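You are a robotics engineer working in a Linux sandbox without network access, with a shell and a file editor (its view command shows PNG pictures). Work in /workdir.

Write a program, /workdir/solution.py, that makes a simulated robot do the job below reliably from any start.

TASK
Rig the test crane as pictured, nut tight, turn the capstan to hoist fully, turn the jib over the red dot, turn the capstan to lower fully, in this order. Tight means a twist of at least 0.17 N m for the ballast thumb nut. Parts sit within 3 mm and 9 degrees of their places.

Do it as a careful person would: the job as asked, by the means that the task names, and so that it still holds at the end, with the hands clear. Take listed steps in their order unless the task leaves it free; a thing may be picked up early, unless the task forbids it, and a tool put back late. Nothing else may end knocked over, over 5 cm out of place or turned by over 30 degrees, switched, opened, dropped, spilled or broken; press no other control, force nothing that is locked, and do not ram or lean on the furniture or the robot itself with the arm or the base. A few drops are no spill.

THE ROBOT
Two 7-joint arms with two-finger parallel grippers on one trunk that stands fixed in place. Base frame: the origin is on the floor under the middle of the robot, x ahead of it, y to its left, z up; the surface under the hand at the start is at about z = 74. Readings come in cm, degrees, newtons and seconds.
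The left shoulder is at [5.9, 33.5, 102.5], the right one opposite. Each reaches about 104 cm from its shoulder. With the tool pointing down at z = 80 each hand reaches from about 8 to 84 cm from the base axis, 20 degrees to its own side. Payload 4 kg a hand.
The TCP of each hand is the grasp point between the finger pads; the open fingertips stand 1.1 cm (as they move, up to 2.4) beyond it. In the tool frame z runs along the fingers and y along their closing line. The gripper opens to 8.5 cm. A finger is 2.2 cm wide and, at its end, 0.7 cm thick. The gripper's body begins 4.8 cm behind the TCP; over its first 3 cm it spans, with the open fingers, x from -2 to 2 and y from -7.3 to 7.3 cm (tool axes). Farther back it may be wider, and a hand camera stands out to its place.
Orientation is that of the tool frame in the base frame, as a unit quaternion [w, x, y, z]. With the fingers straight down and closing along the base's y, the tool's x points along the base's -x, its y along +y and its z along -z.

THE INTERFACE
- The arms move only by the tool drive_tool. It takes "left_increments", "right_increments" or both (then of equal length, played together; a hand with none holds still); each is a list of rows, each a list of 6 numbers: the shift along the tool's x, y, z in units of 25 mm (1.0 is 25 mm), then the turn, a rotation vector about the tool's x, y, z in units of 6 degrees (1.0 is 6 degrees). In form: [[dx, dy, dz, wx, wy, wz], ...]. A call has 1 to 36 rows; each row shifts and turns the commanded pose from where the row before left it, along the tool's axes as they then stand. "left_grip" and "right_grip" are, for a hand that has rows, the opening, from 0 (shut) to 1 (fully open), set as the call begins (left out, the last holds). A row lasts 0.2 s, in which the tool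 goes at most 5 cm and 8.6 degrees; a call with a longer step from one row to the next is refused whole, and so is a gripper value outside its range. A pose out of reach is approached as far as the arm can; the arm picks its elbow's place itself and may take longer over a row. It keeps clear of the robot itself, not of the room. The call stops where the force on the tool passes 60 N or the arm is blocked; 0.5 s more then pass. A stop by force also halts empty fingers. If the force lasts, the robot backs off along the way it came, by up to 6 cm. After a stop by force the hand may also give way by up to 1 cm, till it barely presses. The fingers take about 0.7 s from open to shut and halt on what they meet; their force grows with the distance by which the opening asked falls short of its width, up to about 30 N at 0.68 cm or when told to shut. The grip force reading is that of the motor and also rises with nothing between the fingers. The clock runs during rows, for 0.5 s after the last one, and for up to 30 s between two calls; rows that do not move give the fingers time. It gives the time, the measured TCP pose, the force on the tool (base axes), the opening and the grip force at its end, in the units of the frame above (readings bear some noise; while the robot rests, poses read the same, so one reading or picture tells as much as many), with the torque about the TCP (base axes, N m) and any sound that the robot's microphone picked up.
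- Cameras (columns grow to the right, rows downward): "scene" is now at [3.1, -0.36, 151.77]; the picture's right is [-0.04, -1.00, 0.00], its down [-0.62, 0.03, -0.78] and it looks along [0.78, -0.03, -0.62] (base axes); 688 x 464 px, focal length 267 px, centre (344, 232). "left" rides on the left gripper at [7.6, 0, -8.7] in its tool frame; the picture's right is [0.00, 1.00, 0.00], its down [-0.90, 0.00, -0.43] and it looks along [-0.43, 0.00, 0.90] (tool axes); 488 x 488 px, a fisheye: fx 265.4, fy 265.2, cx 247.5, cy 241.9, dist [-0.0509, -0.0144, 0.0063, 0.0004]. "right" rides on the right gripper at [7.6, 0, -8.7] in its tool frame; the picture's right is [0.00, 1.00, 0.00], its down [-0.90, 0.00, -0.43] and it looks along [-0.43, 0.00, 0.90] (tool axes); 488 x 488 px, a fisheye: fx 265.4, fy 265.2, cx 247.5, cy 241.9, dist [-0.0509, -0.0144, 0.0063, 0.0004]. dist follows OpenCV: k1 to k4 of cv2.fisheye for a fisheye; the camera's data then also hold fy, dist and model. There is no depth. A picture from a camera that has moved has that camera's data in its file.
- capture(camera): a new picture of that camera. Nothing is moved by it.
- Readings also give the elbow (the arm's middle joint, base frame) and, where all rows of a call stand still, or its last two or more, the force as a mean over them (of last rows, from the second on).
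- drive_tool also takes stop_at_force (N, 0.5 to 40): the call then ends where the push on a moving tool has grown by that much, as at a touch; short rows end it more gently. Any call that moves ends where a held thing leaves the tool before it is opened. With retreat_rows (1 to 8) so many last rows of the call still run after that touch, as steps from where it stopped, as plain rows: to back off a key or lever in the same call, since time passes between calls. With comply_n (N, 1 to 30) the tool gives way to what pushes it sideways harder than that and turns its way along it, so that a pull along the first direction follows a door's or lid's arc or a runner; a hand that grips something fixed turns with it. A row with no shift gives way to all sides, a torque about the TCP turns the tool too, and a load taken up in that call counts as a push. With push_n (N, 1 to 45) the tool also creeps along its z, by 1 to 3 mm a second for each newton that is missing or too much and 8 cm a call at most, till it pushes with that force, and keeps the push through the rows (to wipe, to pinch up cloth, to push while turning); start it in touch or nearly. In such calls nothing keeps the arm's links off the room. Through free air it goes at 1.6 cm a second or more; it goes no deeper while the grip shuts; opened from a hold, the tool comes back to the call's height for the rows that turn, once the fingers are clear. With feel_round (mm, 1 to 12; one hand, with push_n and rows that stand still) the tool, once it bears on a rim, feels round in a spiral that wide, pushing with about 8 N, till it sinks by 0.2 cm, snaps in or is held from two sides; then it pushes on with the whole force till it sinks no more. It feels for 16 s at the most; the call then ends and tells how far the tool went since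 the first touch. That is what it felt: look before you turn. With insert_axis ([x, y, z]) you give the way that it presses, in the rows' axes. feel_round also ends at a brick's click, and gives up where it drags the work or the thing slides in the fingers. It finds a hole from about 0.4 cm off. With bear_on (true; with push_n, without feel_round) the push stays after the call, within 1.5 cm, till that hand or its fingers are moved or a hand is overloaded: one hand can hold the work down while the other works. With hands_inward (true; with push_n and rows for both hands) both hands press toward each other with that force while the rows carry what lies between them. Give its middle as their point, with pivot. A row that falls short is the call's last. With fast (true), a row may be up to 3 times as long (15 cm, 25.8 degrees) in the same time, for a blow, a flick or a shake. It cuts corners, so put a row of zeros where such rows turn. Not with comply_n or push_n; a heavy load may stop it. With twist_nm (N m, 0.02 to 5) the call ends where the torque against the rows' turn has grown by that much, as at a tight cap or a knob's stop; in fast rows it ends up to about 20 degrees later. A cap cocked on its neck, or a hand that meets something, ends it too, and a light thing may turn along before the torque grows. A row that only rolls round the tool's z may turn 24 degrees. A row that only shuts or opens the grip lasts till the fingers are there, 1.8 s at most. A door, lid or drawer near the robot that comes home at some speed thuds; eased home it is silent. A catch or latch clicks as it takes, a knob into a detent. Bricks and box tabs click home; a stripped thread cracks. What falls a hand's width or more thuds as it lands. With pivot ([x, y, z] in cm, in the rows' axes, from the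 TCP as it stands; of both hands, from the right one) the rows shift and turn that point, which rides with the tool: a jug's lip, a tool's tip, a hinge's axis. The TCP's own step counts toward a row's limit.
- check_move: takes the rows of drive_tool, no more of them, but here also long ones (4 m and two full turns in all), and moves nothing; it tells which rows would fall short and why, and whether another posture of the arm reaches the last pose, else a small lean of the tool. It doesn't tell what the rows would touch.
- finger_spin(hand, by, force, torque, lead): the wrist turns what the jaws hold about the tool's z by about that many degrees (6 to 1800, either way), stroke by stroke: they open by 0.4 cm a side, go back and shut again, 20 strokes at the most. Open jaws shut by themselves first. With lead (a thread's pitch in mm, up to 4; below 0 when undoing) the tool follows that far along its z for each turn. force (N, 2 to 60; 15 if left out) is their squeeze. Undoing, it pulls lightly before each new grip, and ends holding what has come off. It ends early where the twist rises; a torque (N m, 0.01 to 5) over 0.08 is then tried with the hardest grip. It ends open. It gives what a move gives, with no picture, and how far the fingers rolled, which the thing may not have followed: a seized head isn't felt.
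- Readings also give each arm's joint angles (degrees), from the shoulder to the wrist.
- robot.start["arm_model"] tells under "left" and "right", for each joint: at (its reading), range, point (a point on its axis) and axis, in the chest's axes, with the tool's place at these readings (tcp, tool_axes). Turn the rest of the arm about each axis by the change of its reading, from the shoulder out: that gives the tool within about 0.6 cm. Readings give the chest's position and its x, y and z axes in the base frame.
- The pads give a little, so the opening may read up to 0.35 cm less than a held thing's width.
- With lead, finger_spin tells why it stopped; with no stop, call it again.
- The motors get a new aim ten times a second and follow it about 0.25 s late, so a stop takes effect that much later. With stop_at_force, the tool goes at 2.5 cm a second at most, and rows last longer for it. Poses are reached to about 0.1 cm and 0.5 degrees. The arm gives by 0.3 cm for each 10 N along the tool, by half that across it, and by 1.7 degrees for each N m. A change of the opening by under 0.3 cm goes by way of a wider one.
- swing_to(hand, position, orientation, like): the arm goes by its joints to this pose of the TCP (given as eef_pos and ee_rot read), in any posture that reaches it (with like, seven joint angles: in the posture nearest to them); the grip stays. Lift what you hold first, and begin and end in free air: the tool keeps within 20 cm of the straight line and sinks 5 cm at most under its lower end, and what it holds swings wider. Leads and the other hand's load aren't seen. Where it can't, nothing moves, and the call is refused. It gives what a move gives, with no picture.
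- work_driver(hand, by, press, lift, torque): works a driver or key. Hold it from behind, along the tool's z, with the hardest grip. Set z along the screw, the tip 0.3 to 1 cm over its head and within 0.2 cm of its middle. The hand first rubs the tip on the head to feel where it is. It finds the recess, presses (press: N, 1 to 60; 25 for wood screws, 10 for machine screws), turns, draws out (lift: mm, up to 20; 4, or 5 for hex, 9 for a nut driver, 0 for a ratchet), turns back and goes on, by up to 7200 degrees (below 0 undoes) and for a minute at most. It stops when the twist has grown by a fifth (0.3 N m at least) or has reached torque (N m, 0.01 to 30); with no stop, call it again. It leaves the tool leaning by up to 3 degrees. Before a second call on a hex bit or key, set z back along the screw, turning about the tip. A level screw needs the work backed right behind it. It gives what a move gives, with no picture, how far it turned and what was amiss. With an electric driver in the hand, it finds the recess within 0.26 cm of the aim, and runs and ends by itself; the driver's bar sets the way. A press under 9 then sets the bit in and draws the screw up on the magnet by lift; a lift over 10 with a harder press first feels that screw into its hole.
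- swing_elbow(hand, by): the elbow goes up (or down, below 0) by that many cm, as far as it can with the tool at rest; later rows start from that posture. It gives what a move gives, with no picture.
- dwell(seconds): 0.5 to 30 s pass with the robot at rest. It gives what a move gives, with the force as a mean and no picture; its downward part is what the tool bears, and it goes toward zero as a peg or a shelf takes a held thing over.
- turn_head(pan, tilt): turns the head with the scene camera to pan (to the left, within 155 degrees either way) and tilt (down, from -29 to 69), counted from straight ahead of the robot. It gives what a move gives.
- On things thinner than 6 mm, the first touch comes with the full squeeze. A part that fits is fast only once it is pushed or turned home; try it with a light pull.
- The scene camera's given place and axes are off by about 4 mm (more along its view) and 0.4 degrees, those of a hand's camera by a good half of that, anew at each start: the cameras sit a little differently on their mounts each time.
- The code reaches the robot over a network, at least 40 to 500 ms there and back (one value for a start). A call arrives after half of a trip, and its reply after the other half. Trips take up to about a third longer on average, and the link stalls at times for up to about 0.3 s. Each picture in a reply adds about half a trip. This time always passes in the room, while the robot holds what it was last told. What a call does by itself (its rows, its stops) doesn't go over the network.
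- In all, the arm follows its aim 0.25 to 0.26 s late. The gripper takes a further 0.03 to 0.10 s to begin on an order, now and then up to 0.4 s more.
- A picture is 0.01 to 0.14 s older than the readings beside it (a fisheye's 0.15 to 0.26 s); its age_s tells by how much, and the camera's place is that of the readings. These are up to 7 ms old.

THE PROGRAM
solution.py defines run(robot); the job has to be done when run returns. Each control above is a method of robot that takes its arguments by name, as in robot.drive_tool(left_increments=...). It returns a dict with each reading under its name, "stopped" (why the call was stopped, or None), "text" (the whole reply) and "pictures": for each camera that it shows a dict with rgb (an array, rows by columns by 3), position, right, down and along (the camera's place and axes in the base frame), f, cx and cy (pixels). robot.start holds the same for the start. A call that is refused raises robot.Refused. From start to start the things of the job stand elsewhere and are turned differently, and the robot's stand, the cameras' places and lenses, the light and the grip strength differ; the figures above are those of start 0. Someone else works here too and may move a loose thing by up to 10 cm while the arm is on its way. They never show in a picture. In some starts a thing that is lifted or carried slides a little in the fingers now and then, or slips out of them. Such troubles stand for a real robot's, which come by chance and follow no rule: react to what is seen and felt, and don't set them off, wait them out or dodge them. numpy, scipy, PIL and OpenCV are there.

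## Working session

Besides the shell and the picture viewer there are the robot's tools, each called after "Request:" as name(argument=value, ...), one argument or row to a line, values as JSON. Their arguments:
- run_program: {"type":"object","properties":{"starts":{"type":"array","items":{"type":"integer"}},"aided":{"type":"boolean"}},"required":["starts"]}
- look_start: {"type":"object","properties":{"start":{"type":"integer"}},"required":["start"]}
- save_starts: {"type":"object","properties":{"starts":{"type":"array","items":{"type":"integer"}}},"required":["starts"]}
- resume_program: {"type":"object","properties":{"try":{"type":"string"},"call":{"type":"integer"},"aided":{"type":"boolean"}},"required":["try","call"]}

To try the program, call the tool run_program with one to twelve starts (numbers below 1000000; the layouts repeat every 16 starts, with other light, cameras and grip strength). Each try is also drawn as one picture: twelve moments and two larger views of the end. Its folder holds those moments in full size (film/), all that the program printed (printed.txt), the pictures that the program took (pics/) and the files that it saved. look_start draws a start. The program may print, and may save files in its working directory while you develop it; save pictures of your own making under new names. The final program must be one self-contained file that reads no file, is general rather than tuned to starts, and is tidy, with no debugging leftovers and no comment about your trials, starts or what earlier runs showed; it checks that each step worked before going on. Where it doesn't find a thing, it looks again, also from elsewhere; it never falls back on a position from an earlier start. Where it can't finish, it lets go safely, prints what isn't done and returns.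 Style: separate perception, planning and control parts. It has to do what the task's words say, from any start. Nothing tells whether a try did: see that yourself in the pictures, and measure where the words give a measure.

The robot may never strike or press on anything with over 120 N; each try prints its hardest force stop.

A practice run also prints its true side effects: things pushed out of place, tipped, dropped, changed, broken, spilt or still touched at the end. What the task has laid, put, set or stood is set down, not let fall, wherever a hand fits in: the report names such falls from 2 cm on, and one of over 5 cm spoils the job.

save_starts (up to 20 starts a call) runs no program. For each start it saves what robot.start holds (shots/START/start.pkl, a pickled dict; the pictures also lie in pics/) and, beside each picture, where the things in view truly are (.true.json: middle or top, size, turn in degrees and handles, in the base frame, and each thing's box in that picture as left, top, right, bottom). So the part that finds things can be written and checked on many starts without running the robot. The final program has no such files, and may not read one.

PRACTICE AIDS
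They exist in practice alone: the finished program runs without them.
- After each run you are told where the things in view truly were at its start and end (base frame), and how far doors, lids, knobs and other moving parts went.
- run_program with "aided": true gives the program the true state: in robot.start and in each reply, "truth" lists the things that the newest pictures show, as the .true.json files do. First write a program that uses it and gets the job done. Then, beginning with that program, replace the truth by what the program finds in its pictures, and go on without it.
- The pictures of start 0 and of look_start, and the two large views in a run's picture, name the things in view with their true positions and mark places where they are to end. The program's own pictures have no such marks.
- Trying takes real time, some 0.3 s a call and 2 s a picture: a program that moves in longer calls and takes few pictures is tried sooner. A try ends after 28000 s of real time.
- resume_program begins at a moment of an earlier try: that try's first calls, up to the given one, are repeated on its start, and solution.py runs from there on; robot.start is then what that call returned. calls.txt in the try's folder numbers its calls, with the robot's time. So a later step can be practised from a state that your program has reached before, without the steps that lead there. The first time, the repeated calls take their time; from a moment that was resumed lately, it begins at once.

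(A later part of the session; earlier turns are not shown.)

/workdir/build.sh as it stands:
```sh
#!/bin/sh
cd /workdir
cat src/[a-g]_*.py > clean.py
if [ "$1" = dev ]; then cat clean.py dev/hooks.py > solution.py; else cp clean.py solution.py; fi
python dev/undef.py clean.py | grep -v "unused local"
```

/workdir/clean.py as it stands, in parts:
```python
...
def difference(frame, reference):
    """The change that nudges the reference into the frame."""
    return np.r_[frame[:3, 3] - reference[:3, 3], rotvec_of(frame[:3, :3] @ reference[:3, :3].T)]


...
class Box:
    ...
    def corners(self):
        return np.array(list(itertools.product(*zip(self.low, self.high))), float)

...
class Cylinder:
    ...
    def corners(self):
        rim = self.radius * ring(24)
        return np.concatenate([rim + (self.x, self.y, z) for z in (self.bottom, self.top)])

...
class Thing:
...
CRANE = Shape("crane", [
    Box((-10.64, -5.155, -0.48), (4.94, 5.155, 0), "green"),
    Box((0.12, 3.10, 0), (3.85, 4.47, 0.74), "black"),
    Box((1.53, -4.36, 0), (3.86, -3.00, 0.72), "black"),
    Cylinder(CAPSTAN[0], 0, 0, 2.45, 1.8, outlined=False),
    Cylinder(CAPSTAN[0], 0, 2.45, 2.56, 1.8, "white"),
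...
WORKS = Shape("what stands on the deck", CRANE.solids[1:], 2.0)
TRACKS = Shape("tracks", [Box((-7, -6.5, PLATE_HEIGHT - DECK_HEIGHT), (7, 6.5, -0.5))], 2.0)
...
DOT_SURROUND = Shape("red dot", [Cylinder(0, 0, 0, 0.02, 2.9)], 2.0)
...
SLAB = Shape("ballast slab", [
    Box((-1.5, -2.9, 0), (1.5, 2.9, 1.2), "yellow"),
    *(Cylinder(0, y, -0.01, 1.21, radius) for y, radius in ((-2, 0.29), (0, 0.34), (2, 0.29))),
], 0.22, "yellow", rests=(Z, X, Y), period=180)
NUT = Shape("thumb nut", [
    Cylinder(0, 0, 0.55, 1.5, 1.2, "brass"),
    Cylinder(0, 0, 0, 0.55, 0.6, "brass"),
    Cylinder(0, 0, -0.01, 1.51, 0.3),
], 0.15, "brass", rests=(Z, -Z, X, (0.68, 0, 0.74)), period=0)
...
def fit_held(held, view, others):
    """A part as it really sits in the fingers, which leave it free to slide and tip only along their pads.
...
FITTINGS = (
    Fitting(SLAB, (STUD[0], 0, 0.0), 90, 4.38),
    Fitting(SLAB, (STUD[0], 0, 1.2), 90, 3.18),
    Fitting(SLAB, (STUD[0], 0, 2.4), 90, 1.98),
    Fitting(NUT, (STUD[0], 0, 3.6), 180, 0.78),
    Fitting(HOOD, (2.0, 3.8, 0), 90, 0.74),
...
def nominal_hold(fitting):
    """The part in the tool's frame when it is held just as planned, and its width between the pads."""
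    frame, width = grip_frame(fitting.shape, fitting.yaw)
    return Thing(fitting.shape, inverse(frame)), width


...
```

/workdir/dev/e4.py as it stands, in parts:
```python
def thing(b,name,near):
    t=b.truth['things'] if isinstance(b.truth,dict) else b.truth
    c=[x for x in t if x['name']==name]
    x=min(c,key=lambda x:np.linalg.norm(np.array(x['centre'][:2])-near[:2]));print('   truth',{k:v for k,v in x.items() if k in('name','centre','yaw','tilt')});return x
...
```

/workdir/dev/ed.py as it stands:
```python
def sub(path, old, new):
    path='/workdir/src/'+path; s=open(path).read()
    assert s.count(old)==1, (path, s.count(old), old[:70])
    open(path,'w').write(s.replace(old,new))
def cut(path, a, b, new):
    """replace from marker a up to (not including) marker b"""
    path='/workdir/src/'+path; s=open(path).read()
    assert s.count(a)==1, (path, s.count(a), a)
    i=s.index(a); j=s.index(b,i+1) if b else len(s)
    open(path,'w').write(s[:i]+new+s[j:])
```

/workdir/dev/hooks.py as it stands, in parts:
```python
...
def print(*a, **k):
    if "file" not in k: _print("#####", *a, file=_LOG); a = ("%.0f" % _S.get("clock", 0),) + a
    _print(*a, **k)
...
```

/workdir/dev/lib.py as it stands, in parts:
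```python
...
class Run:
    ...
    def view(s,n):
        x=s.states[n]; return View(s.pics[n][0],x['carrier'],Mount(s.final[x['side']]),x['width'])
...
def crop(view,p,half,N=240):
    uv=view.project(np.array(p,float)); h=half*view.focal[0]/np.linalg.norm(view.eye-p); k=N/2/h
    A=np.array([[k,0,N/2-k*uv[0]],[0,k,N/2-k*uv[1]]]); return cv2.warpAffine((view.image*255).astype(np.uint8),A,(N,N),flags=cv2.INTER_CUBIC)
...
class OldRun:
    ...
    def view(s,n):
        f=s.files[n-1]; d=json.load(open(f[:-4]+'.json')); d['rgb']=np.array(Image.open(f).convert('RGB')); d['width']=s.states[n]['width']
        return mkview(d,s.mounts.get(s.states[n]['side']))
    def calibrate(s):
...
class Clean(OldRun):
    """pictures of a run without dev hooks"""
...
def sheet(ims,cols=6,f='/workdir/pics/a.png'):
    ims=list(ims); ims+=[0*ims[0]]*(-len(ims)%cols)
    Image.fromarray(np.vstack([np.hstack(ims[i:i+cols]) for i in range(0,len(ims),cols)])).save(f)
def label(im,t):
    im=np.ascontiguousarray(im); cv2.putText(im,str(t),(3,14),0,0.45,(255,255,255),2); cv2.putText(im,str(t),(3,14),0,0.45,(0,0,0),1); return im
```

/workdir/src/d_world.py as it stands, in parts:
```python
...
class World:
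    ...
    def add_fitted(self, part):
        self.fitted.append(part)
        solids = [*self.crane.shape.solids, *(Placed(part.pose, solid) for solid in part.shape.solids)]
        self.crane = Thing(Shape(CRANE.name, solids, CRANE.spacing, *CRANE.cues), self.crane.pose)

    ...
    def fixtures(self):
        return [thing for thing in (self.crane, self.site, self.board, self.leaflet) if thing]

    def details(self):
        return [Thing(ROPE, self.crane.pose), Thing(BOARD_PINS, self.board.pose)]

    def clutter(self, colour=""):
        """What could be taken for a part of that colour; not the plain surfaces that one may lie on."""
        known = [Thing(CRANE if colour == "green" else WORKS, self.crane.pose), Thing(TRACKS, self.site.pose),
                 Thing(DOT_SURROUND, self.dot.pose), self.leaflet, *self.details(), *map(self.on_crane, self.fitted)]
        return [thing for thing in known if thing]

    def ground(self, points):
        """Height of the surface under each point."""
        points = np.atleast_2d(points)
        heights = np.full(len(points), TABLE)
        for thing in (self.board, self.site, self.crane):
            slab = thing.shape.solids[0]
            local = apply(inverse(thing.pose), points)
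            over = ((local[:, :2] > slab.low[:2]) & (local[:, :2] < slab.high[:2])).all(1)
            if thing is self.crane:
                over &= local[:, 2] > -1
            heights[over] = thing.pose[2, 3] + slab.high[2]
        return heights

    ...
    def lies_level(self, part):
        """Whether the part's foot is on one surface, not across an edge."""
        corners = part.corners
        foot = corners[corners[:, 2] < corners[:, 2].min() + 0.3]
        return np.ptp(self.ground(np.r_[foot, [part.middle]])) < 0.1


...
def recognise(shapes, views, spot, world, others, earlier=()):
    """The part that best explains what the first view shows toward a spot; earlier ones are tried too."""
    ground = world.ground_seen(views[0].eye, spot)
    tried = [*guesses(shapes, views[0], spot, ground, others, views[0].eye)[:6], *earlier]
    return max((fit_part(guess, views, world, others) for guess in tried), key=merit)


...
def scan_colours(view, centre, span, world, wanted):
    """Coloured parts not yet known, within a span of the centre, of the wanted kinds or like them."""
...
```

View /workdir/pics/a.png

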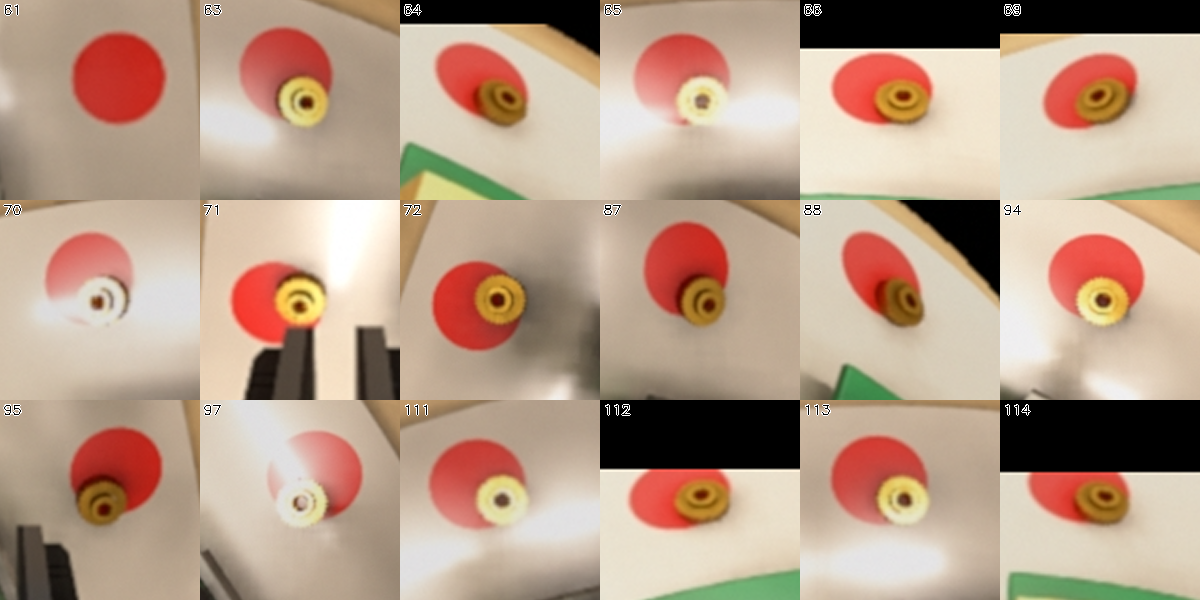

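```bash
cd /workdir && export OMP_NUM_THREADS=1 OPENBLAS_NUM_THREADS=1 && cat > /tmp/x.py <<'E'
from ed import *
cut('src/d_world.py','    def clutter(self','    def ground(self','''    def clutter(self, colour=""):
        """What could be taken for a part of that colour; not the plain surfaces that one may lie on."""
        known = [Thing(CRANE if colour == "green" else WORKS, self.crane.pose), self.leaflet, *self.details(),
                 *map(self.on_crane, self.fitted)]
        if colour == "red":
            known.append(Thing(DOT_SURROUND, self.dot.pose))
        elif colour != "yellow":
            known.append(Thing(TRACKS, self.site.pose))
        return [thing for thing in known if thing]

''')
E
cat dev/ed.py; PYTHONPATH=dev python3 /tmp/x.py; sed -n 34,50p src/d_world.py
cat > dev/tmp.py <<'E'
from lib import *
R=Clean('021_start212',(57.5,-22.5)); w=R.calibrate()
for f in FITTINGS[:3]: w.add_fitted(f.part)
p=np.array([69.1,-16,76.1])
V={n:R.view(n) for n in (63,71,72,87,94,95,113,120,70)}
for n,v in V.items(): print(n,[(t.shape.name,np.round(t.middle,1)) for t in scan_colours(v,p,13,w,[NUT])],np.round(v.eye-p))
for a,b in itertools.combinations(V,2):
    if np.linalg.norm(V[a].eye-V[b].eye)<12: continue
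    m=recognise((SLAB,NUT),[V[a],V[b]],p,w,w.fixtures()); print(a,b,m.thing.shape.name,round(m.thing.tilt),np.round(m.thing.middle-p,1),np.round([m.score,m.colour,m.rim],2))
R=Clean('021_start204',(57.5,-12.5))
print([(n,x['call'],x['side']) for n,x in R.states.items()][12:60])
E
python3 dev/tmp.py
```

```text
def sub(path, old, new):
    path='/workdir/src/'+path; s=open(path).read()
    assert s.count(old)==1, (path, s.count(old), old[:70])
    open(path,'w').write(s.replace(old,new))
def cut(path, a, b, new):
    """replace from marker a up to (not including) marker b"""
    path='/workdir/src/'+path; s=open(path).read()
    assert s.count(a)==1, (path, s.count(a), a)
    i=s.index(a); j=s.index(b,i+1) if b else len(s)
    open(path,'w').write(s[:i]+new+s[j:])
    def details(self):
        return [Thing(ROPE, self.crane.pose), Thing(BOARD_PINS, self.board.pose)]

    def clutter(self, colour=""):
        """What could be taken for a part of that colour; not the plain surfaces that one may lie on."""
        known = [Thing(CRANE if colour == "green" else WORKS, self.crane.pose), Thing(TRACKS, self.site.pose),
                 Thing(DOT_SURROUND, self.dot.pose), self.leaflet, *self.details(), *map(self.on_crane, self.fitted)]
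        return [thing for thing in known if thing]

    def ground(self, points):
        """Height of the surface under each point."""
        points = np.atleast_2d(points)
        heights = np.full(len(points), TABLE)
        for thing in (self.board, self.site, self.crane):
            slab = thing.shape.solids[0]
            local = apply(inverse(thing.pose), points)
            over = ((local[:, :2] > slab.low[:2]) & (local[:, :2] < slab.high[:2])).all(1)
63 [] [-0.  7. 26.]
71 [] [  0. -13.  24.]
72 [] [-3. -3. 21.]
87 [] [ 3. 12. 22.]
94 [] [-2.  0. 22.]
95 [] [-1. 12. 21.]
113 [] [-1.  4. 28.]
120 [] [ 2.  0. 25.]
70 [] [ 2. -8. 26.]
63 71 thumb nut 180 [-0.  -0.1  0.1] [10.37  0.82  0.66]
63 70 thumb nut 177 [-0.  -0.1  0.1] [1.56 0.4  0.62]
71 87 thumb nut 180 [-0.  -0.1  0.1] [11.58  0.82  0.67]
71 94 thumb nut 180 [ 0.  -0.1  0.1] [10.62  0.83  0.7 ]
71 95 thumb nut 180 [ 0.  -0.1  0.1] [11.09  0.8   0.66]
71 113 thumb nut 180 [ 0.  -0.1  0.1] [7.61 0.65 0.71]
71 120 thumb nut 180 [-0.  -0.1  0.1] [9.8  0.8  0.67]
72 87 thumb nut 180 [ 0.  -0.1  0.1] [11.3   0.85  0.7 ]
72 95 thumb nut 180 [ 0.  -0.1  0.1] [10.98  0.84  0.7 ]
87 94 thumb nut 180 [ 0.  -0.1  0.1] [9.59 0.78 0.68]
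87 120 thumb nut 180 [-0.  -0.1  0.1] [9.03 0.75 0.68]
87 70 thumb nut 180 [-0.  -0.1  0. ] [2.42 0.41 0.6 ]
95 120 thumb nut 180 [ 0.  -0.1  0.1] [8.64 0.74 0.67]
95 70 thumb nut 178 [ 0.  -0.1  0.1] [1.98 0.39 0.58]
113 70 thumb nut 177 [ 0.  -0.1  0.1] [-1.21  0.23  0.66]
[(13, 61, 'l'), (14, 64, 'l'), (15, 68, 'l'), (16, 71, 'l'), (17, 75, 'l'), (18, 78, 'l'), (19, 81, 'l'), (20, 85, 'l'), (21, 89, 'l'), (22, 94, 'l'), (23, 104, 'r'), (24, 108, 'r'), (25, 113, 'r'), (26, 121, 'r'), (27, 125, 'r'), (28, 375, 'r'), (29, 378, 'r'), (30, 383, 'r'), (31, 387, 'r'), (32, 391, 'r'), (33, 398, 'r'), (34, 402, 'r'), (35, 430, 'r'), (36, 434, 'r'), (37, 442, 'l'), (38, 445, 'l'), (39, 450, 'l'), (40, 469, 'r'), (41, 473, 'r'), (42, 477, 'r'), (43, 483, 'r'), (44, 487, 'r'), (45, 503, 'r'), (46, 507, 'r'), (47, 513, 'l'), (48, 518, 'l'), (49, 522, 'l'), (50, 535, 'r'), (51, 540, 'r'), (52, 543, 'r'), (53, 547, 'r'), (54, 560, 'l'), (55, 569, 'r'), (56, 572, 'r'), (57, 576, 'r'), (58, 582, 'r'), (59, 586, 'r'), (60, 593, 'r')]Traceback (most recent call last):
  File "/tmp/x.py", line 2, in <module>
    cut('src/d_world.py','    def clutter(self','    def ground(self','''    def clutter(self, colour=""):
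    ~~~^^^^^^^^^^^^^^^^^^^^^^^^^^^^^^^^^^^^^^^^^^^^^^^^^^^^^^^^^^^^^^^^^^^^^^^^^^^^^^^^^^^^^^^^^^^^^^^^^^^
            """What could be taken for a part of that colour; not the plain surfaces that one may lie on."""
            ^^^^^^^^^^^^^^^^^^^^^^^^^^^^^^^^^^^^^^^^^^^^^^^^^^^^^^^^^^^^^^^^^^^^^^^^^^^^^^^^^^^^^^^^^^^^^^^^
    ...<7 lines>...
    
    
    ''')
    ^^^^
  File "/workdir/dev/ed.py", line 7, in cut
    path='/workdir/src/'+path; s=open(path).read()
                                 ~~~~^^^^^^
FileNotFoundError: [Errno 2] No such file or directory: '/workdir/src/src/d_world.py'
```

```bash
cd /workdir && export OMP_NUM_THREADS=1 OPENBLAS_NUM_THREADS=1 && sed -i "s#'src/#'#" /tmp/x.py && PYTHONPATH=dev python3 /tmp/x.py && cat > dev/tmp.py <<'E'
from lib import *
R=Clean('021_start212',(57.5,-22.5)); w=R.calibrate()
for f in FITTINGS[:3]: w.add_fitted(f.part)
p=np.array([69.1,-16,76.1])
for n in (63,71,72,87,94): print(n,[(t.shape.name,np.round(t.middle,1)) for t in scan_colours(R.view(n),p,13,w,[NUT])])
R=Clean('021_start204',(57.5,-12.5)); w=R.calibrate()
ims=[label(cv2.resize(np.array(Image.open(R.files[n-1]).convert('RGB')),(400,400)),n) for n in (25,26,27,28,33,34)]
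sheet(ims,3)
for n in (26,27,33,34):
    R.states[n]['width']=2.9; v=R.view(n); h,_=nominal_hold(FITTINGS[0]); m=fit_held(h,v,[w.crane]); print(n,np.round(difference(m.thing.pose,h.pose),2),np.round([m.score,m.colour,m.rim],2),np.round(v.carrier[:3,3],2))
E
python3 dev/tmp.py; sed -n '112,135p' runs/021_start204/calls.txt | tr '\n' ';'
```

```text
63 [('thumb nut', array([ 69.1, -16.2,  75.8]))]
71 [('thumb nut', array([ 69.1, -16. ,  76.1]))]
72 [('thumb nut', array([ 69.2, -16. ,  76.1]))]
87 [('thumb nut', array([ 69.1, -16.1,  76.1]))]
94 [('thumb nut', array([ 69.1, -16.1,  76. ]))]
26 [-0.14  0.   -0.15 -0.01 -0.08  0.07] [16.27  0.92  0.58] [ 55.93 -10.9   96.74]
27 [-0.12  0.01 -0.13 -0.02 -0.07  0.07] [17.21  0.92  0.64] [57.56 -3.61 88.83]
33 [-0.03  0.    0.15  0.01  0.    0.09] [25.72  0.99  0.81] [ 55.87 -10.9   96.77]
34 [-0.02  0.    0.16  0.03  0.09  0.12] [25.56  1.    0.81] [57.2  -3.53 89.04]
112 132.4 s drive_tool;113 133.4 s drive_tool;114 134.8 s drive_tool;115 135.6 s drive_tool;116 137.3 s drive_tool;117 138.8 s drive_tool;118 139.6 s drive_tool;119 140.5 s drive_tool;120 142.1 s drive_tool;121 142.8 s drive_tool;122 143.8 s drive_tool;123 145.4 s drive_tool;124 146.1 s drive_tool;125 147.1 s drive_tool;126 148.6 s drive_tool;127 149.4 s drive_tool;128 150.3 s drive_tool;129 151.8 s drive_tool;130 152.6 s drive_tool;131 153.5 s drive_tool;132 155.0 s drive_tool;133 155.7 s drive_tool;134 156.9 s drive_tool;135 158.2 s drive_tool;
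```

View /workdir/pics/a.png

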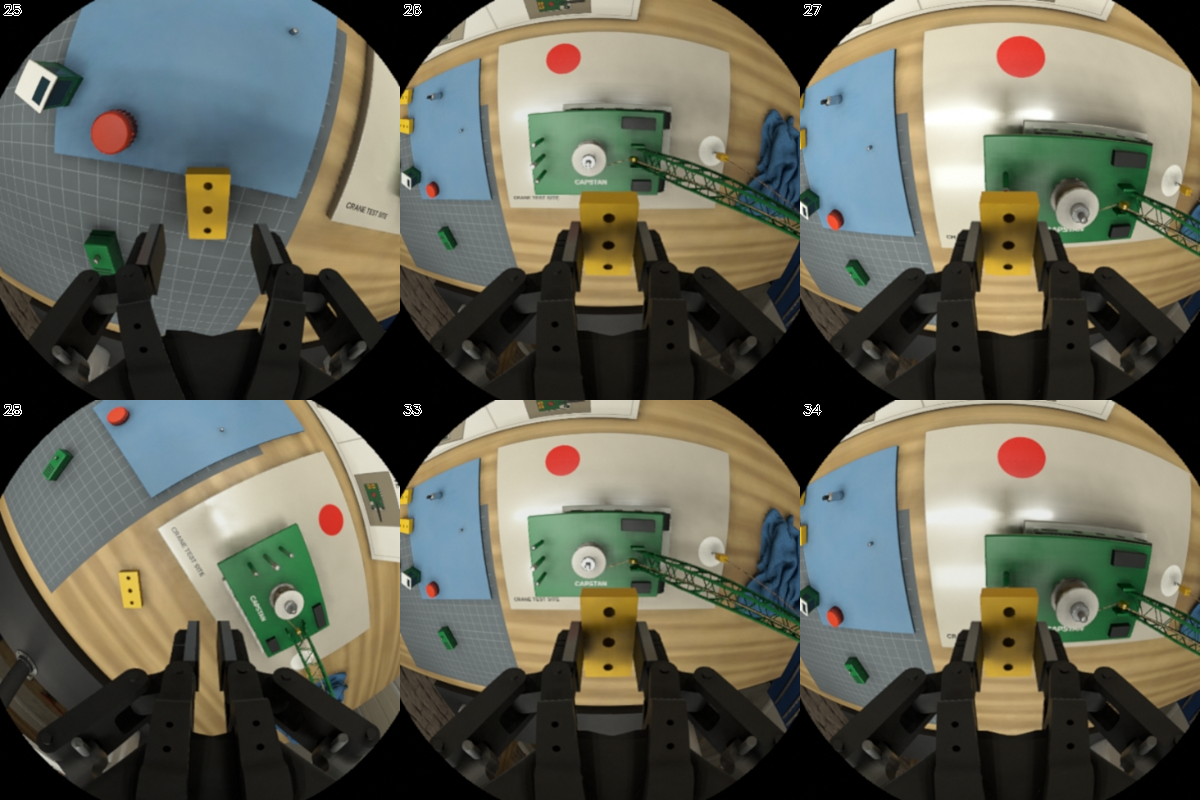

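```bash
cd /workdir && export OMP_NUM_THREADS=1 OPENBLAS_NUM_THREADS=1 && cat > /tmp/x.py <<'E'
from ed import *
sub('d_world.py','foot = corners[corners[:, 2] < corners[:, 2].min() + 0.3]','foot = corners[corners[:, 2] < corners[:, 2].min() + 0.9]')
E
PYTHONPATH=dev python3 /tmp/x.py; cat > dev/tmp.py <<'E'
from lib import *
ims=[]
def pic(R,n,box=(124,130,364,370)): return label(cv2.resize(np.array(Image.open(R.files[n-1]).convert('RGB').crop(box)),(300,300),interpolation=cv2.INTER_CUBIC),'%s %d'%(R.d[-3:],n))
for name,piv in (('021_start204',(57.5,-12.5)),('021_start211',(62.5,-17.5)),('021_start205',(62.5,-12.5)),('021_start214',(57.5,-22.5))):
    R=Clean(name,piv); S=R.states
    print(name,' '.join('%d%s%s'%(n,S[n]['side'],'+%d'%(S[n+1]['call']-S[n]['call']) if S[n+1]['call']-S[n]['call']>7 else '') for n in range(20,len(S))))
R=Clean('021_start204',(57.5,-12.5)); S=R.states
n=[n for n in range(40,len(S)) if S[n+1]['call']-S[n]['call']>50][0]
sheet([pic(R,k) for k in range(n-4,n+4)],4)
E
python3 dev/tmp.py
```

```text
021_start204 20l 21l 22l+10 23r 24r 25r+8 26r 27r+250 28r 29r 30r 31r 32r 33r 34r+28 35r 36r+8 37l 38l 39l+19 40r 41r 42r 43r 44r+16 45r 46r 47l 48l 49l+13 50r 51r 52r 53r+13 54l+9 55r 56r 57r 58r 59r 60r 61r+8 62l 63l 64l+18 65r 66r 67r 68r 69r+85 70r 71r 72r 73r 74r 75r 76r 77r 78r 79r+25 80r 81r+8 82l 83l 84l+16 85r 86r 87r 88r 89r+15 90r 91r 92l 93l 94l+18 95r 96r 97r+9 98r 99r+14 100r 101r 102l 103l 104l+17 105r 106r 107r 108r 109r+30 110r 111r 112l 113l 114l+17 115r 116r 117r+10 118r 119r 120r 121r 122r 123r+12 124r 125r 126r 127r 128r 129r+33 130r 131r 132r 133r 134r 135r+15 136r 137r 138r 139r 140r 141r+33 142r 143r 144r 145r 146r
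021_start211 20l 21l+18 22r 23r 24r 25r 26r+32 27r 28r+8 29l 30l 31l+18 32r 33r 34r 35r 36r+64 37r 38r 39l 40l 41l+18 42r 43r 44r 45r 46r+17 47r 48r 49l 50l 51l+17 52r 53r 54r 55r 56r+25 57r 58r 59r 60r 61r 62r 63r+13 64r 65r 66l 67l 68l+18 69r 70r 71r 72r 73r+12 74r 75r 76r 77r+21 78r 79r 80l 81l 82l+16 83r 84r 85r+8 86r 87r+10 88r 89r 90l 91l 92l+17 93r 94r 95r 96r 97r+9 98r 99r 100r 101r 102r 103r+30 104r 105r 106r 107r 108r 109r+17 110r 111r 112r 113r 114r 115r+30 116r 117r 118r 119r 120r
021_start205 20l 21l 22l 23l 24l 25l+19 26r 27r 28r 29r 30r+8 31r 32r 33l 34l 35l 36l 37l 38l+9 39r 40r+9 41l 42l 43l+8 44r 45r+9 46l 47l 48l 49l 50l 51l 52l 53l 54l 55l 56l 57l 58l 59l 60l 61l 62l+8 63r 64r 65r 66r 67r 68r 69r+8 70l 71l 72l+19 73r 74r 75r 76l 77l 78l 79l 80l 81l 82r 83r+8 84r 85r 86r 87r 88l 89l 90l 91l 92l 93l 94l 95l 96l+8 97r 98r 99r 100r 101r+8 102r 103r 104r 105r 106r 107l 108l 109l 110l 111l 112l 113l 114l 115r 116r 117r 118r 119r 120r+8 121l 122l 123l 124l 125l 126l 127l 128r 129r 130r+8 131l 132l 133l 134l 135l 136l 137l 138l 139l 140l 141l+19 142r 143r 144r 145r 146r+13 147r 148r 149r 150r 151r 152r 153r+22 154r 155r 156l 157l 158l+17 159r 160r 161r 162r 163r+10 164r 165r 166l 167l 168l+16 169r 170r 171r 172r 173r+10 174r 175r 176r 177r 178r 179r 180r+14 181r 182r 183l 184l 185l+15 186r 187r 188r 189r 190r+12 191r 192r 193r 194r 195r 196r+30 197r 198r 199r 200r 201r 202r+16 203r 204r 205r 206r 207r 208r+30 209r 210r 211r 212r 213r
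021_start214 20l+10 21r 22r 23r+14 24l+9 25r 26r 27r+8 28r 29r+11 30r 31r 32r 33r 34r+8 35r 36r+23 37r 38r+9 39l 40l 41l+17 42r 43r 44r+8 45r 46r+22 47r 48r+9 49l 50l 51l+18 52r 53r 54r+8 55r 56r+24 57r 58r 59r 60r 61r 62r 63r+13 64r 65r+9 66l 67l 68l+18 69r 70r 71r 72r 73r+14 74r 75r 76l 77l 78l+16 79r+8 80l 81l 82l+16 83r 84r 85r 86r+14 87r 88r 89r 90r 91r+13 92r 93r+8 94l 95l 96l+21 97r 98r 99r+9 100r 101r+13 102r 103r 104r 105r 106r 107r+36 108r 109r 110r 111r 112r 113r+19 114r 115r 116r 117r 118r 119r+35 120r 121r 122r 123r 124r
```

View /workdir/pics/a.png

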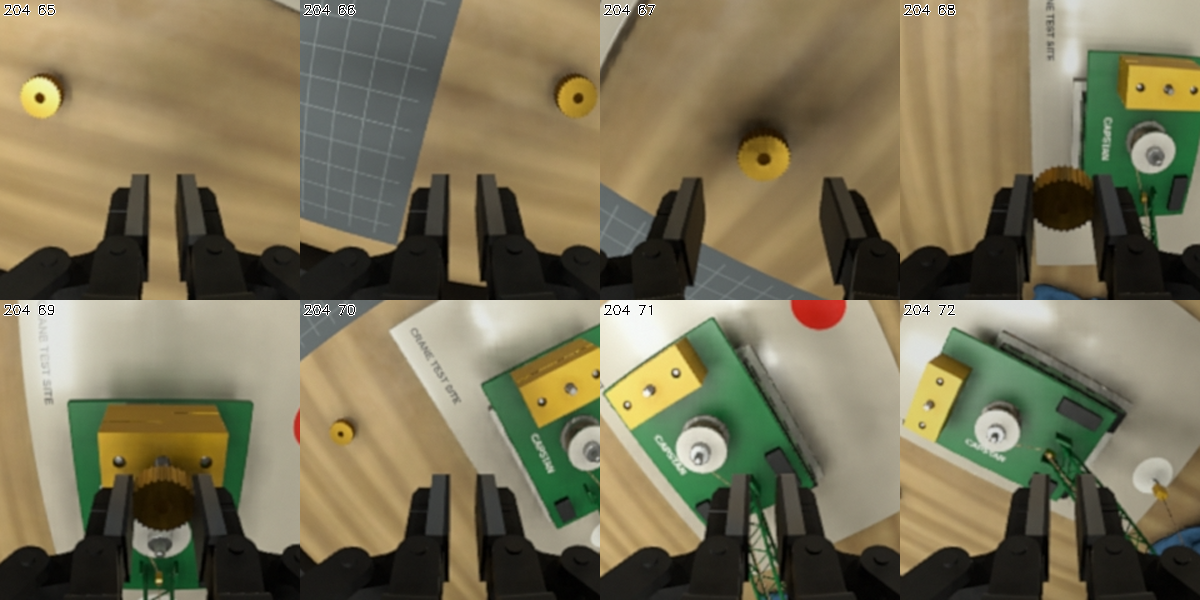

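```bash
cd /workdir && ./build.sh dev
```

```text
unused globals ['run']
long lines []
```

Request:
run_program(
  starts=[204,205,211,212,214],
  aided=true,
)

```text
start 204: the program ran to its end; ended at 1096 s after 795 calls; force stops 0; side effects: none; picture: runs/022_start204/film.png
truly, at the start (base frame, cm): ballast slab middle [72.4, 30.7, 75.1], turned -13.0 degrees; ballast slab middle [65.9, 30.6, 75.1], turned 166.0 degrees; ballast slab middle [46.6, 16.1, 75.0], turned 102.0 degrees; ballast thumb nut middle [57.5, 38.3, 74.7], turned 19.0 degrees; engine hood middle [39.0, 24.4, 75.6], turned 12.0 degrees; exhaust stack middle [69.0, 18.2, 76.5], turned 172.0 degrees; crane cab middle [54.6, 29.6, 76.6], turned -116.0 degrees; capstan knob middle [51.1, 23.7, 75.5], turned 122.0 degrees; capstan middle [57.5, -9.1, 82.1], turned to -0.0 degrees (shut 0.0, open 300.0); jib middle [57.5, -13.4, 83.7], turned to 0.0 degrees (shut 0.0, open 170.0); hook block middle [57.5, -27.3, 80.0], slid to -0.0 (shut -0.1, open 8.2); crane parts board middle [61.0, 19.5, 74.7], turned -90.0 degrees; crane test site middle [61.0, -12.5, 77.0], turned -90.0 degrees; blue club t-shirt middle [55.5, -46.5, 77.1]; leaflet middle [87.3, 5.5, 87.3], turned -91.0 degrees
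truly, at the end (base frame, cm): ballast slab middle [49.9, -17.3, 83.7], turned -148.0 degrees; ballast slab middle [49.9, -17.4, 82.5], turned 32.0 degrees; ballast slab middle [50.0, -17.3, 81.3], turned 32.0 degrees; ballast thumb nut middle [49.9, -17.3, 85.0], turned 55.0 degrees; engine hood middle [57.1, -8.2, 82.3], turned 33.0 degrees; exhaust stack middle [58.1, -7.5, 85.0], turned 56.0 degrees; crane cab middle [61.8, -14.1, 82.7], turned 32.0 degrees; capstan knob middle [54.6, -14.3, 84.8], turned 50.0 degrees; capstan middle [54.6, -14.3, 82.1], turned to 0.6 degrees (shut 0.0, open 300.0); jib middle [58.2, -12.0, 83.7], turned to 122.8 degrees (shut 0.0, open 170.0); blue club t-shirt middle [55.5, -46.5, 77.1]; blue bench towel middle [39.5, 64.0, 75.6]; yellow duster middle [53.5, 60.9, 75.6]
truly, parts that move: capstan turns from 0 (shut) to 300 (open) degrees: -0 at the start, -0 to 299.6 on the way, 0.6 at the end; jib turns from 0 (shut) to 170 (open) degrees: 0 at the start, 0 to 123.5 on the way, 122.8 at the end; hook block slides from -1 (shut) to 82 (open) mm: -0 at the start, -0 to 78.4 on the way, 0.2 at the end; hoist rope turns from -60 (shut) to 60 (open) degrees: -0 at the start, -0.1 to 0.2 on the way, 0.2 at the end
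0 Now finding the crane.
102 Now fitting the ballast slab.
154 Setback: the ballast slab slipped out of the right hand.
193 Now fitting the ballast slab.
270 Now fitting the ballast slab.
349 Now fitting the thumb nut.
404 Setback: the thumb nut slipped out of the right hand.
610 Now fitting the engine hood.
687 Now fitting the exhaust stack.
765 Now fitting the cab.
836 Now fitting the capstan knob.
907 Now hoisting.
972 Now turning the jib.
1011 Now lowering.
1088 The crane is rigged and tested.
1096 calls 795 pics 132 cpu 38

start 205: the program ran to its end; ended at 995 s after 672 calls; force stops 0; side effects: none; picture: runs/022_start205/film.png
truly, at the start (base frame, cm): ballast slab middle [41.2, 33.1, 74.6], turned -136.0 degrees; ballast slab middle [79.0, 29.1, 75.1], turned -95.0 degrees; ballast slab middle [86.7, 36.3, 74.6], turned -60.0 degrees; ballast thumb nut middle [46.7, 17.4, 74.7], turned 28.0 degrees; engine hood middle [70.8, 40.0, 75.6], turned -169.0 degrees; exhaust stack middle [67.7, 9.9, 76.5], turned 165.0 degrees; crane cab middle [48.6, 10.6, 76.0], turned -85.0 degrees; capstan knob middle [56.4, 9.4, 75.5], turned 80.0 degrees; capstan middle [62.5, -9.1, 82.1], turned to -0.0 degrees (shut 0.0, open 300.0); jib middle [62.5, -13.4, 83.7], turned to 0.0 degrees (shut 0.0, open 170.0); hoist rope middle [62.5, -27.3, 93.6], turned to -0.0 degrees (shut -60.0, open 60.0); hook block middle [62.5, -27.3, 80.0], slid to -0.0 (shut -0.1, open 8.2); blue bench towel middle [44.5, 64.0, 75.6]; crane test site middle [66.0, -12.5, 77.0], turned -90.0 degrees; yellow duster middle [58.5, 60.9, 75.6]; blue club t-shirt middle [60.5, -46.5, 77.1]
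truly, at the end (base frame, cm): ballast slab middle [55.0, -17.5, 81.3], turned -146.0 degrees; ballast slab middle [55.0, -17.5, 82.5], turned -146.0 degrees; ballast slab middle [55.1, -17.5, 83.7], turned -146.0 degrees; ballast thumb nut middle [55.0, -17.5, 85.0], turned 31.0 degrees; engine hood middle [62.1, -8.2, 82.3], turned 34.0 degrees; exhaust stack middle [63.0, -7.5, 85.0], turned 49.0 degrees; crane cab middle [66.9, -14.0, 82.7], turned 33.0 degrees; capstan knob middle [59.7, -14.4, 84.8], turned 32.0 degrees; capstan middle [59.7, -14.4, 82.1], turned to 0.7 degrees (shut 0.0, open 300.0); jib middle [63.2, -12.0, 83.7], turned to 123.8 degrees (shut 0.0, open 170.0); blue bench towel middle [44.5, 64.0, 75.6]; blue club t-shirt middle [60.5, -46.5, 77.1]; yellow duster middle [58.5, 60.9, 75.6]
truly, parts that move: capstan turns from 0 (shut) to 300 (open) degrees: -0 at the start, -0 to 299.5 on the way, 0.7 at the end; jib turns from 0 (shut) to 170 (open) degrees: 0 at the start, 0 to 123.8 on the way, 123.8 at the end; hoist rope turns from -60 (shut) to 60 (open) degrees: -0 at the start, -0.2 to 1.1 on the way, -0.2 at the end; hook block slides from -1 (shut) to 82 (open) mm: -0 at the start, -0 to 78.4 on the way, 0.2 at the end
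0 Now finding the crane.
88 Now fitting the ballast slab.
156 Now fitting the ballast slab.
229 Now fitting the ballast slab.
248 Setback: the ballast slab has been moved.
331 Now fitting the thumb nut.
535 Now fitting the engine hood.
614 Now fitting the exhaust stack.
690 Now fitting the cab.
731 Now fitting the capstan knob.
801 Now hoisting.
870 Now turning the jib.
910 Now lowering.
990 The crane is rigged and tested.
995 calls 672 pics 122 cpu 33

start 211: the program ran to its end; ended at 1198 s after 900 calls; force stops 0; side effects: none; picture: runs/022_start211/film.png
truly, at the start (base frame, cm): ballast slab middle [44.8, 22.4, 74.6], turned -167.0 degrees; ballast slab middle [66.5, 11.5, 75.2], turned 180.0 degrees; ballast slab middle [75.9, 13.5, 75.2], turned 136.0 degrees; ballast thumb nut middle [59.5, 5.1, 75.3], turned -103.0 degrees; engine hood middle [47.7, 4.9, 75.6], turned -166.0 degrees; exhaust stack middle [78.3, 25.7, 75.9], turned 16.0 degrees; crane cab middle [69.8, 34.2, 76.0], turned -3.0 degrees; capstan knob middle [65.6, 18.4, 75.5], turned 14.0 degrees; capstan middle [62.5, -14.1, 82.1], turned to -0.0 degrees (shut 0.0, open 300.0); jib middle [62.5, -18.4, 83.7], turned to 0.0 degrees (shut 0.0, open 170.0); hoist rope middle [62.5, -32.3, 93.6], turned to -0.0 degrees (shut -60.0, open 60.0); hook block middle [62.5, -32.3, 80.0], slid to -0.0 (shut -0.1, open 8.2); crane test site middle [66.0, -17.5, 77.0], turned -90.0 degrees; crane parts board middle [66.0, 14.5, 74.7], turned -90.0 degrees; blue club t-shirt middle [60.5, -51.5, 77.1]
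truly, at the end (base frame, cm): ballast slab middle [54.8, -22.0, 81.3], turned -150.0 degrees; ballast slab middle [54.9, -22.0, 82.5], turned -150.0 degrees; ballast slab middle [54.9, -22.0, 83.7], turned -150.0 degrees; ballast thumb nut middle [54.9, -22.0, 85.0], turned -107.0 degrees; engine hood middle [62.4, -13.2, 82.3], turned 30.0 degrees; exhaust stack middle [63.4, -12.6, 85.0], turned -44.0 degrees; crane cab middle [66.9, -19.2, 82.7], turned 31.0 degrees; capstan knob middle [59.7, -19.2, 84.8], turned 49.0 degrees; capstan middle [59.7, -19.2, 82.1], turned to 0.7 degrees (shut 0.0, open 300.0); jib middle [63.4, -17.0, 83.7], turned to 121.0 degrees (shut 0.0, open 170.0); blue bench towel middle [44.5, 59.0, 75.6]; blue club t-shirt middle [60.5, -51.5, 77.1]; yellow duster middle [58.5, 55.9, 75.6]
truly, parts that move: capstan turns from 0 (shut) to 300 (open) degrees: -0 at the start, -0 to 299.6 on the way, 0.7 at the end; jib turns from 0 (shut) to 170 (open) degrees: 0 at the start, 0 to 121 on the way, 121 at the end; hoist rope turns from -60 (shut) to 60 (open) degrees: -0 at the start, -0.2 to 1.4 on the way, -0.1 at the end; hook block slides from -1 (shut) to 82 (open) mm: -0 at the start, -0 to 78.4 on the way, 0.2 at the end
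0 Now finding the crane.
73 Now fitting the ballast slab.
143 Now fitting the ballast slab.
256 Now fitting the ballast slab.
355 Now fitting the thumb nut.
492 Setback: the thumb nut didn't find its peg.
701 Now fitting the engine hood.
796 Now fitting the exhaust stack.
870 Now fitting the cab.
946 Now fitting the capstan knob.
1016 Now hoisting.
1084 Now turning the jib.
1119 Now lowering.
1193 The crane is rigged and tested.
1198 calls 900 pics 124 cpu 33

start 212: the program ran to its end; ended at 1202 s after 726 calls; force stops 0; side effects: none; picture: runs/022_start212/film.png
truly, at the start (base frame, cm): ballast slab middle [43.9, 4.7, 74.6], turned 43.0 degrees; ballast slab middle [65.2, 9.1, 75.2], turned -66.0 degrees; ballast slab middle [64.5, 0.4, 75.2], turned -140.0 degrees; ballast thumb nut middle [50.2, 25.3, 74.7], turned -71.0 degrees; engine hood middle [56.9, 2.8, 76.2], turned -114.0 degrees; exhaust stack middle [49.1, 18.5, 76.5], turned -149.0 degrees; crane cab middle [69.5, 19.3, 76.6], turned 144.0 degrees; capstan knob middle [56.9, 12.2, 75.5], turned -86.0 degrees; capstan middle [57.5, -19.1, 82.1], turned to -0.0 degrees (shut 0.0, open 300.0); jib middle [57.5, -23.4, 83.7], turned to 0.0 degrees (shut 0.0, open 170.0); hoist rope middle [57.5, -37.3, 93.6], turned to -0.0 degrees (shut -60.0, open 60.0); hook block middle [57.5, -37.3, 80.0], slid to -0.0 (shut -0.1, open 8.2); blue club t-shirt middle [55.5, -56.5, 77.1]; crane test site middle [61.0, -22.5, 77.0], turned -90.0 degrees; crane parts board middle [61.0, 9.5, 74.7], turned -90.0 degrees
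truly, at the end (base frame, cm): ballast slab middle [49.9, -27.3, 81.3], turned 32.0 degrees; ballast slab middle [49.9, -27.2, 83.7], turned -148.0 degrees; ballast slab middle [49.8, -27.3, 82.5], turned -148.0 degrees; ballast thumb nut middle [49.9, -27.3, 85.0], turned -46.0 degrees; engine hood middle [57.2, -18.2, 82.3], turned 32.0 degrees; exhaust stack middle [58.2, -17.5, 85.0], turned -89.0 degrees; crane cab middle [61.8, -24.1, 82.7], turned 32.0 degrees; capstan knob middle [54.6, -24.3, 84.8], turned -30.0 degrees; capstan middle [54.6, -24.3, 82.1], turned to 0.9 degrees (shut 0.0, open 300.0); jib middle [58.2, -22.0, 83.7], turned to 122.3 degrees (shut 0.0, open 170.0); blue bench towel middle [39.5, 54.0, 75.6]; yellow duster middle [53.5, 50.9, 75.6]; blue club t-shirt middle [55.5, -56.5, 77.1]; crane test site middle [61.0, -22.5, 77.0], turned -90.0 degrees
truly, parts that move: capstan turns from 0 (shut) to 300 (open) degrees: -0 at the start, -0 to 299 on the way, 0.9 at the end; jib turns from 0 (shut) to 170 (open) degrees: 0 at the start, 0 to 122.3 on the way, 122.3 at the end; hoist rope turns from -60 (shut) to 60 (open) degrees: -0 at the start, -0.3 to 0.2 on the way, 0.2 at the end; hook block slides from -1 (shut) to 82 (open) mm: -0 at the start, -0 to 78.3 on the way, 0.2 at the end
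0 Now finding the crane.
106 Now fitting the ballast slab.
162 Now fitting the ballast slab.
253 Now fitting the ballast slab.
347 Now fitting the thumb nut.
602 Now fitting the engine hood.
650 Now fitting the exhaust stack.
738 Now fitting the cab.
764 Setback: the cab slipped out of the left hand.
863 Now fitting the capstan knob.
919 Setback: the capstan knob has been moved.
971 Now hoisting.
1055 Now turning the jib.
1095 Now lowering.
1196 The crane is rigged and tested.
1202 calls 726 pics 123 cpu 33

start 214: the program ran to its end; ended at 1398 s after 837 calls; force stops 0; side effects: none; picture: runs/022_start214/film.png
truly, at the start (base frame, cm): ballast slab middle [54.2, 25.2, 74.6], turned -65.0 degrees; ballast slab middle [54.2, 6.0, 75.2], turned 106.0 degrees; ballast slab middle [42.4, 12.3, 74.6], turned 31.0 degrees; ballast thumb nut middle [60.7, 17.6, 75.3], turned -128.0 degrees; engine hood middle [43.4, 4.0, 75.6], turned 67.0 degrees; exhaust stack middle [70.6, 4.8, 76.5], turned 97.0 degrees; crane cab middle [66.2, 9.2, 76.6], turned 44.0 degrees; capstan knob middle [75.9, 3.5, 74.9], turned -177.0 degrees; capstan middle [57.5, -19.1, 82.1], turned to -0.0 degrees (shut 0.0, open 300.0); jib middle [57.5, -23.4, 83.7], turned to 0.0 degrees (shut 0.0, open 170.0); hoist rope middle [57.5, -37.3, 93.6], turned to -0.0 degrees (shut -60.0, open 60.0); crane parts board middle [61.0, 9.5, 74.7], turned -90.0 degrees; hook block middle [57.5, -37.3, 80.0], slid to -0.0 (shut -0.1, open 8.2); crane test site middle [61.0, -22.5, 77.0], turned -90.0 degrees; blue club t-shirt middle [55.5, -56.5, 77.1]; leaflet middle [88.5, -3.5, 87.3], turned -90.0 degrees
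truly, at the end (base frame, cm): ballast slab middle [49.8, -26.9, 83.7], turned 30.0 degrees; ballast slab middle [49.8, -27.0, 82.5], turned -150.0 degrees; ballast slab middle [49.7, -27.1, 81.3], turned 30.0 degrees; ballast thumb nut middle [49.7, -27.0, 85.0], turned 124.0 degrees; engine hood middle [57.3, -18.2, 82.3], turned 29.0 degrees; exhaust stack middle [58.4, -17.6, 85.0], turned -77.0 degrees; crane cab middle [61.8, -24.3, 82.7], turned 30.0 degrees; capstan knob middle [54.6, -24.2, 84.8], turned -30.0 degrees; capstan middle [54.6, -24.2, 82.1], turned to 0.5 degrees (shut 0.0, open 300.0); jib middle [58.3, -22.0, 83.7], turned to 120.3 degrees (shut 0.0, open 170.0); blue bench towel middle [39.5, 54.0, 75.6]; yellow duster middle [53.5, 50.9, 75.6]; blue club t-shirt middle [55.5, -56.5, 77.1]; crane test site middle [61.0, -22.5, 77.0], turned -90.0 degrees
truly, parts that move: capstan turns from 0 (shut) to 300 (open) degrees: -0 at the start, -0 to 299 on the way, 0.5 at the end; jib turns from 0 (shut) to 170 (open) degrees: 0 at the start, 0 to 121.8 on the way, 120.3 at the end; hoist rope turns from -60 (shut) to 60 (open) degrees: -0 at the start, -0.4 to 0.2 on the way, 0.1 at the end; hook block slides from -1 (shut) to 82 (open) mm: -0 at the start, -0 to 78.3 on the way, 0.1 at the end
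0 Now finding the crane.
116 Now fitting the ballast slab.
190 Now fitting the ballast slab.
261 Now fitting the ballast slab.
359 Now fitting the thumb nut.
428 Setback: the thumb nut slipped out of the right hand.
647 Now fitting the engine hood.
707 Now fitting the exhaust stack.
745 Setback: the exhaust stack slipped out of the left hand.
920 Now fitting the cab.
1022 Now fitting the capstan knob.
1134 Now hoisting.
1230 Now turning the jib.
1282 Now lowering.
1388 The crane is rigged and tested.
1398 calls 837 pics 129 cpu 32
```

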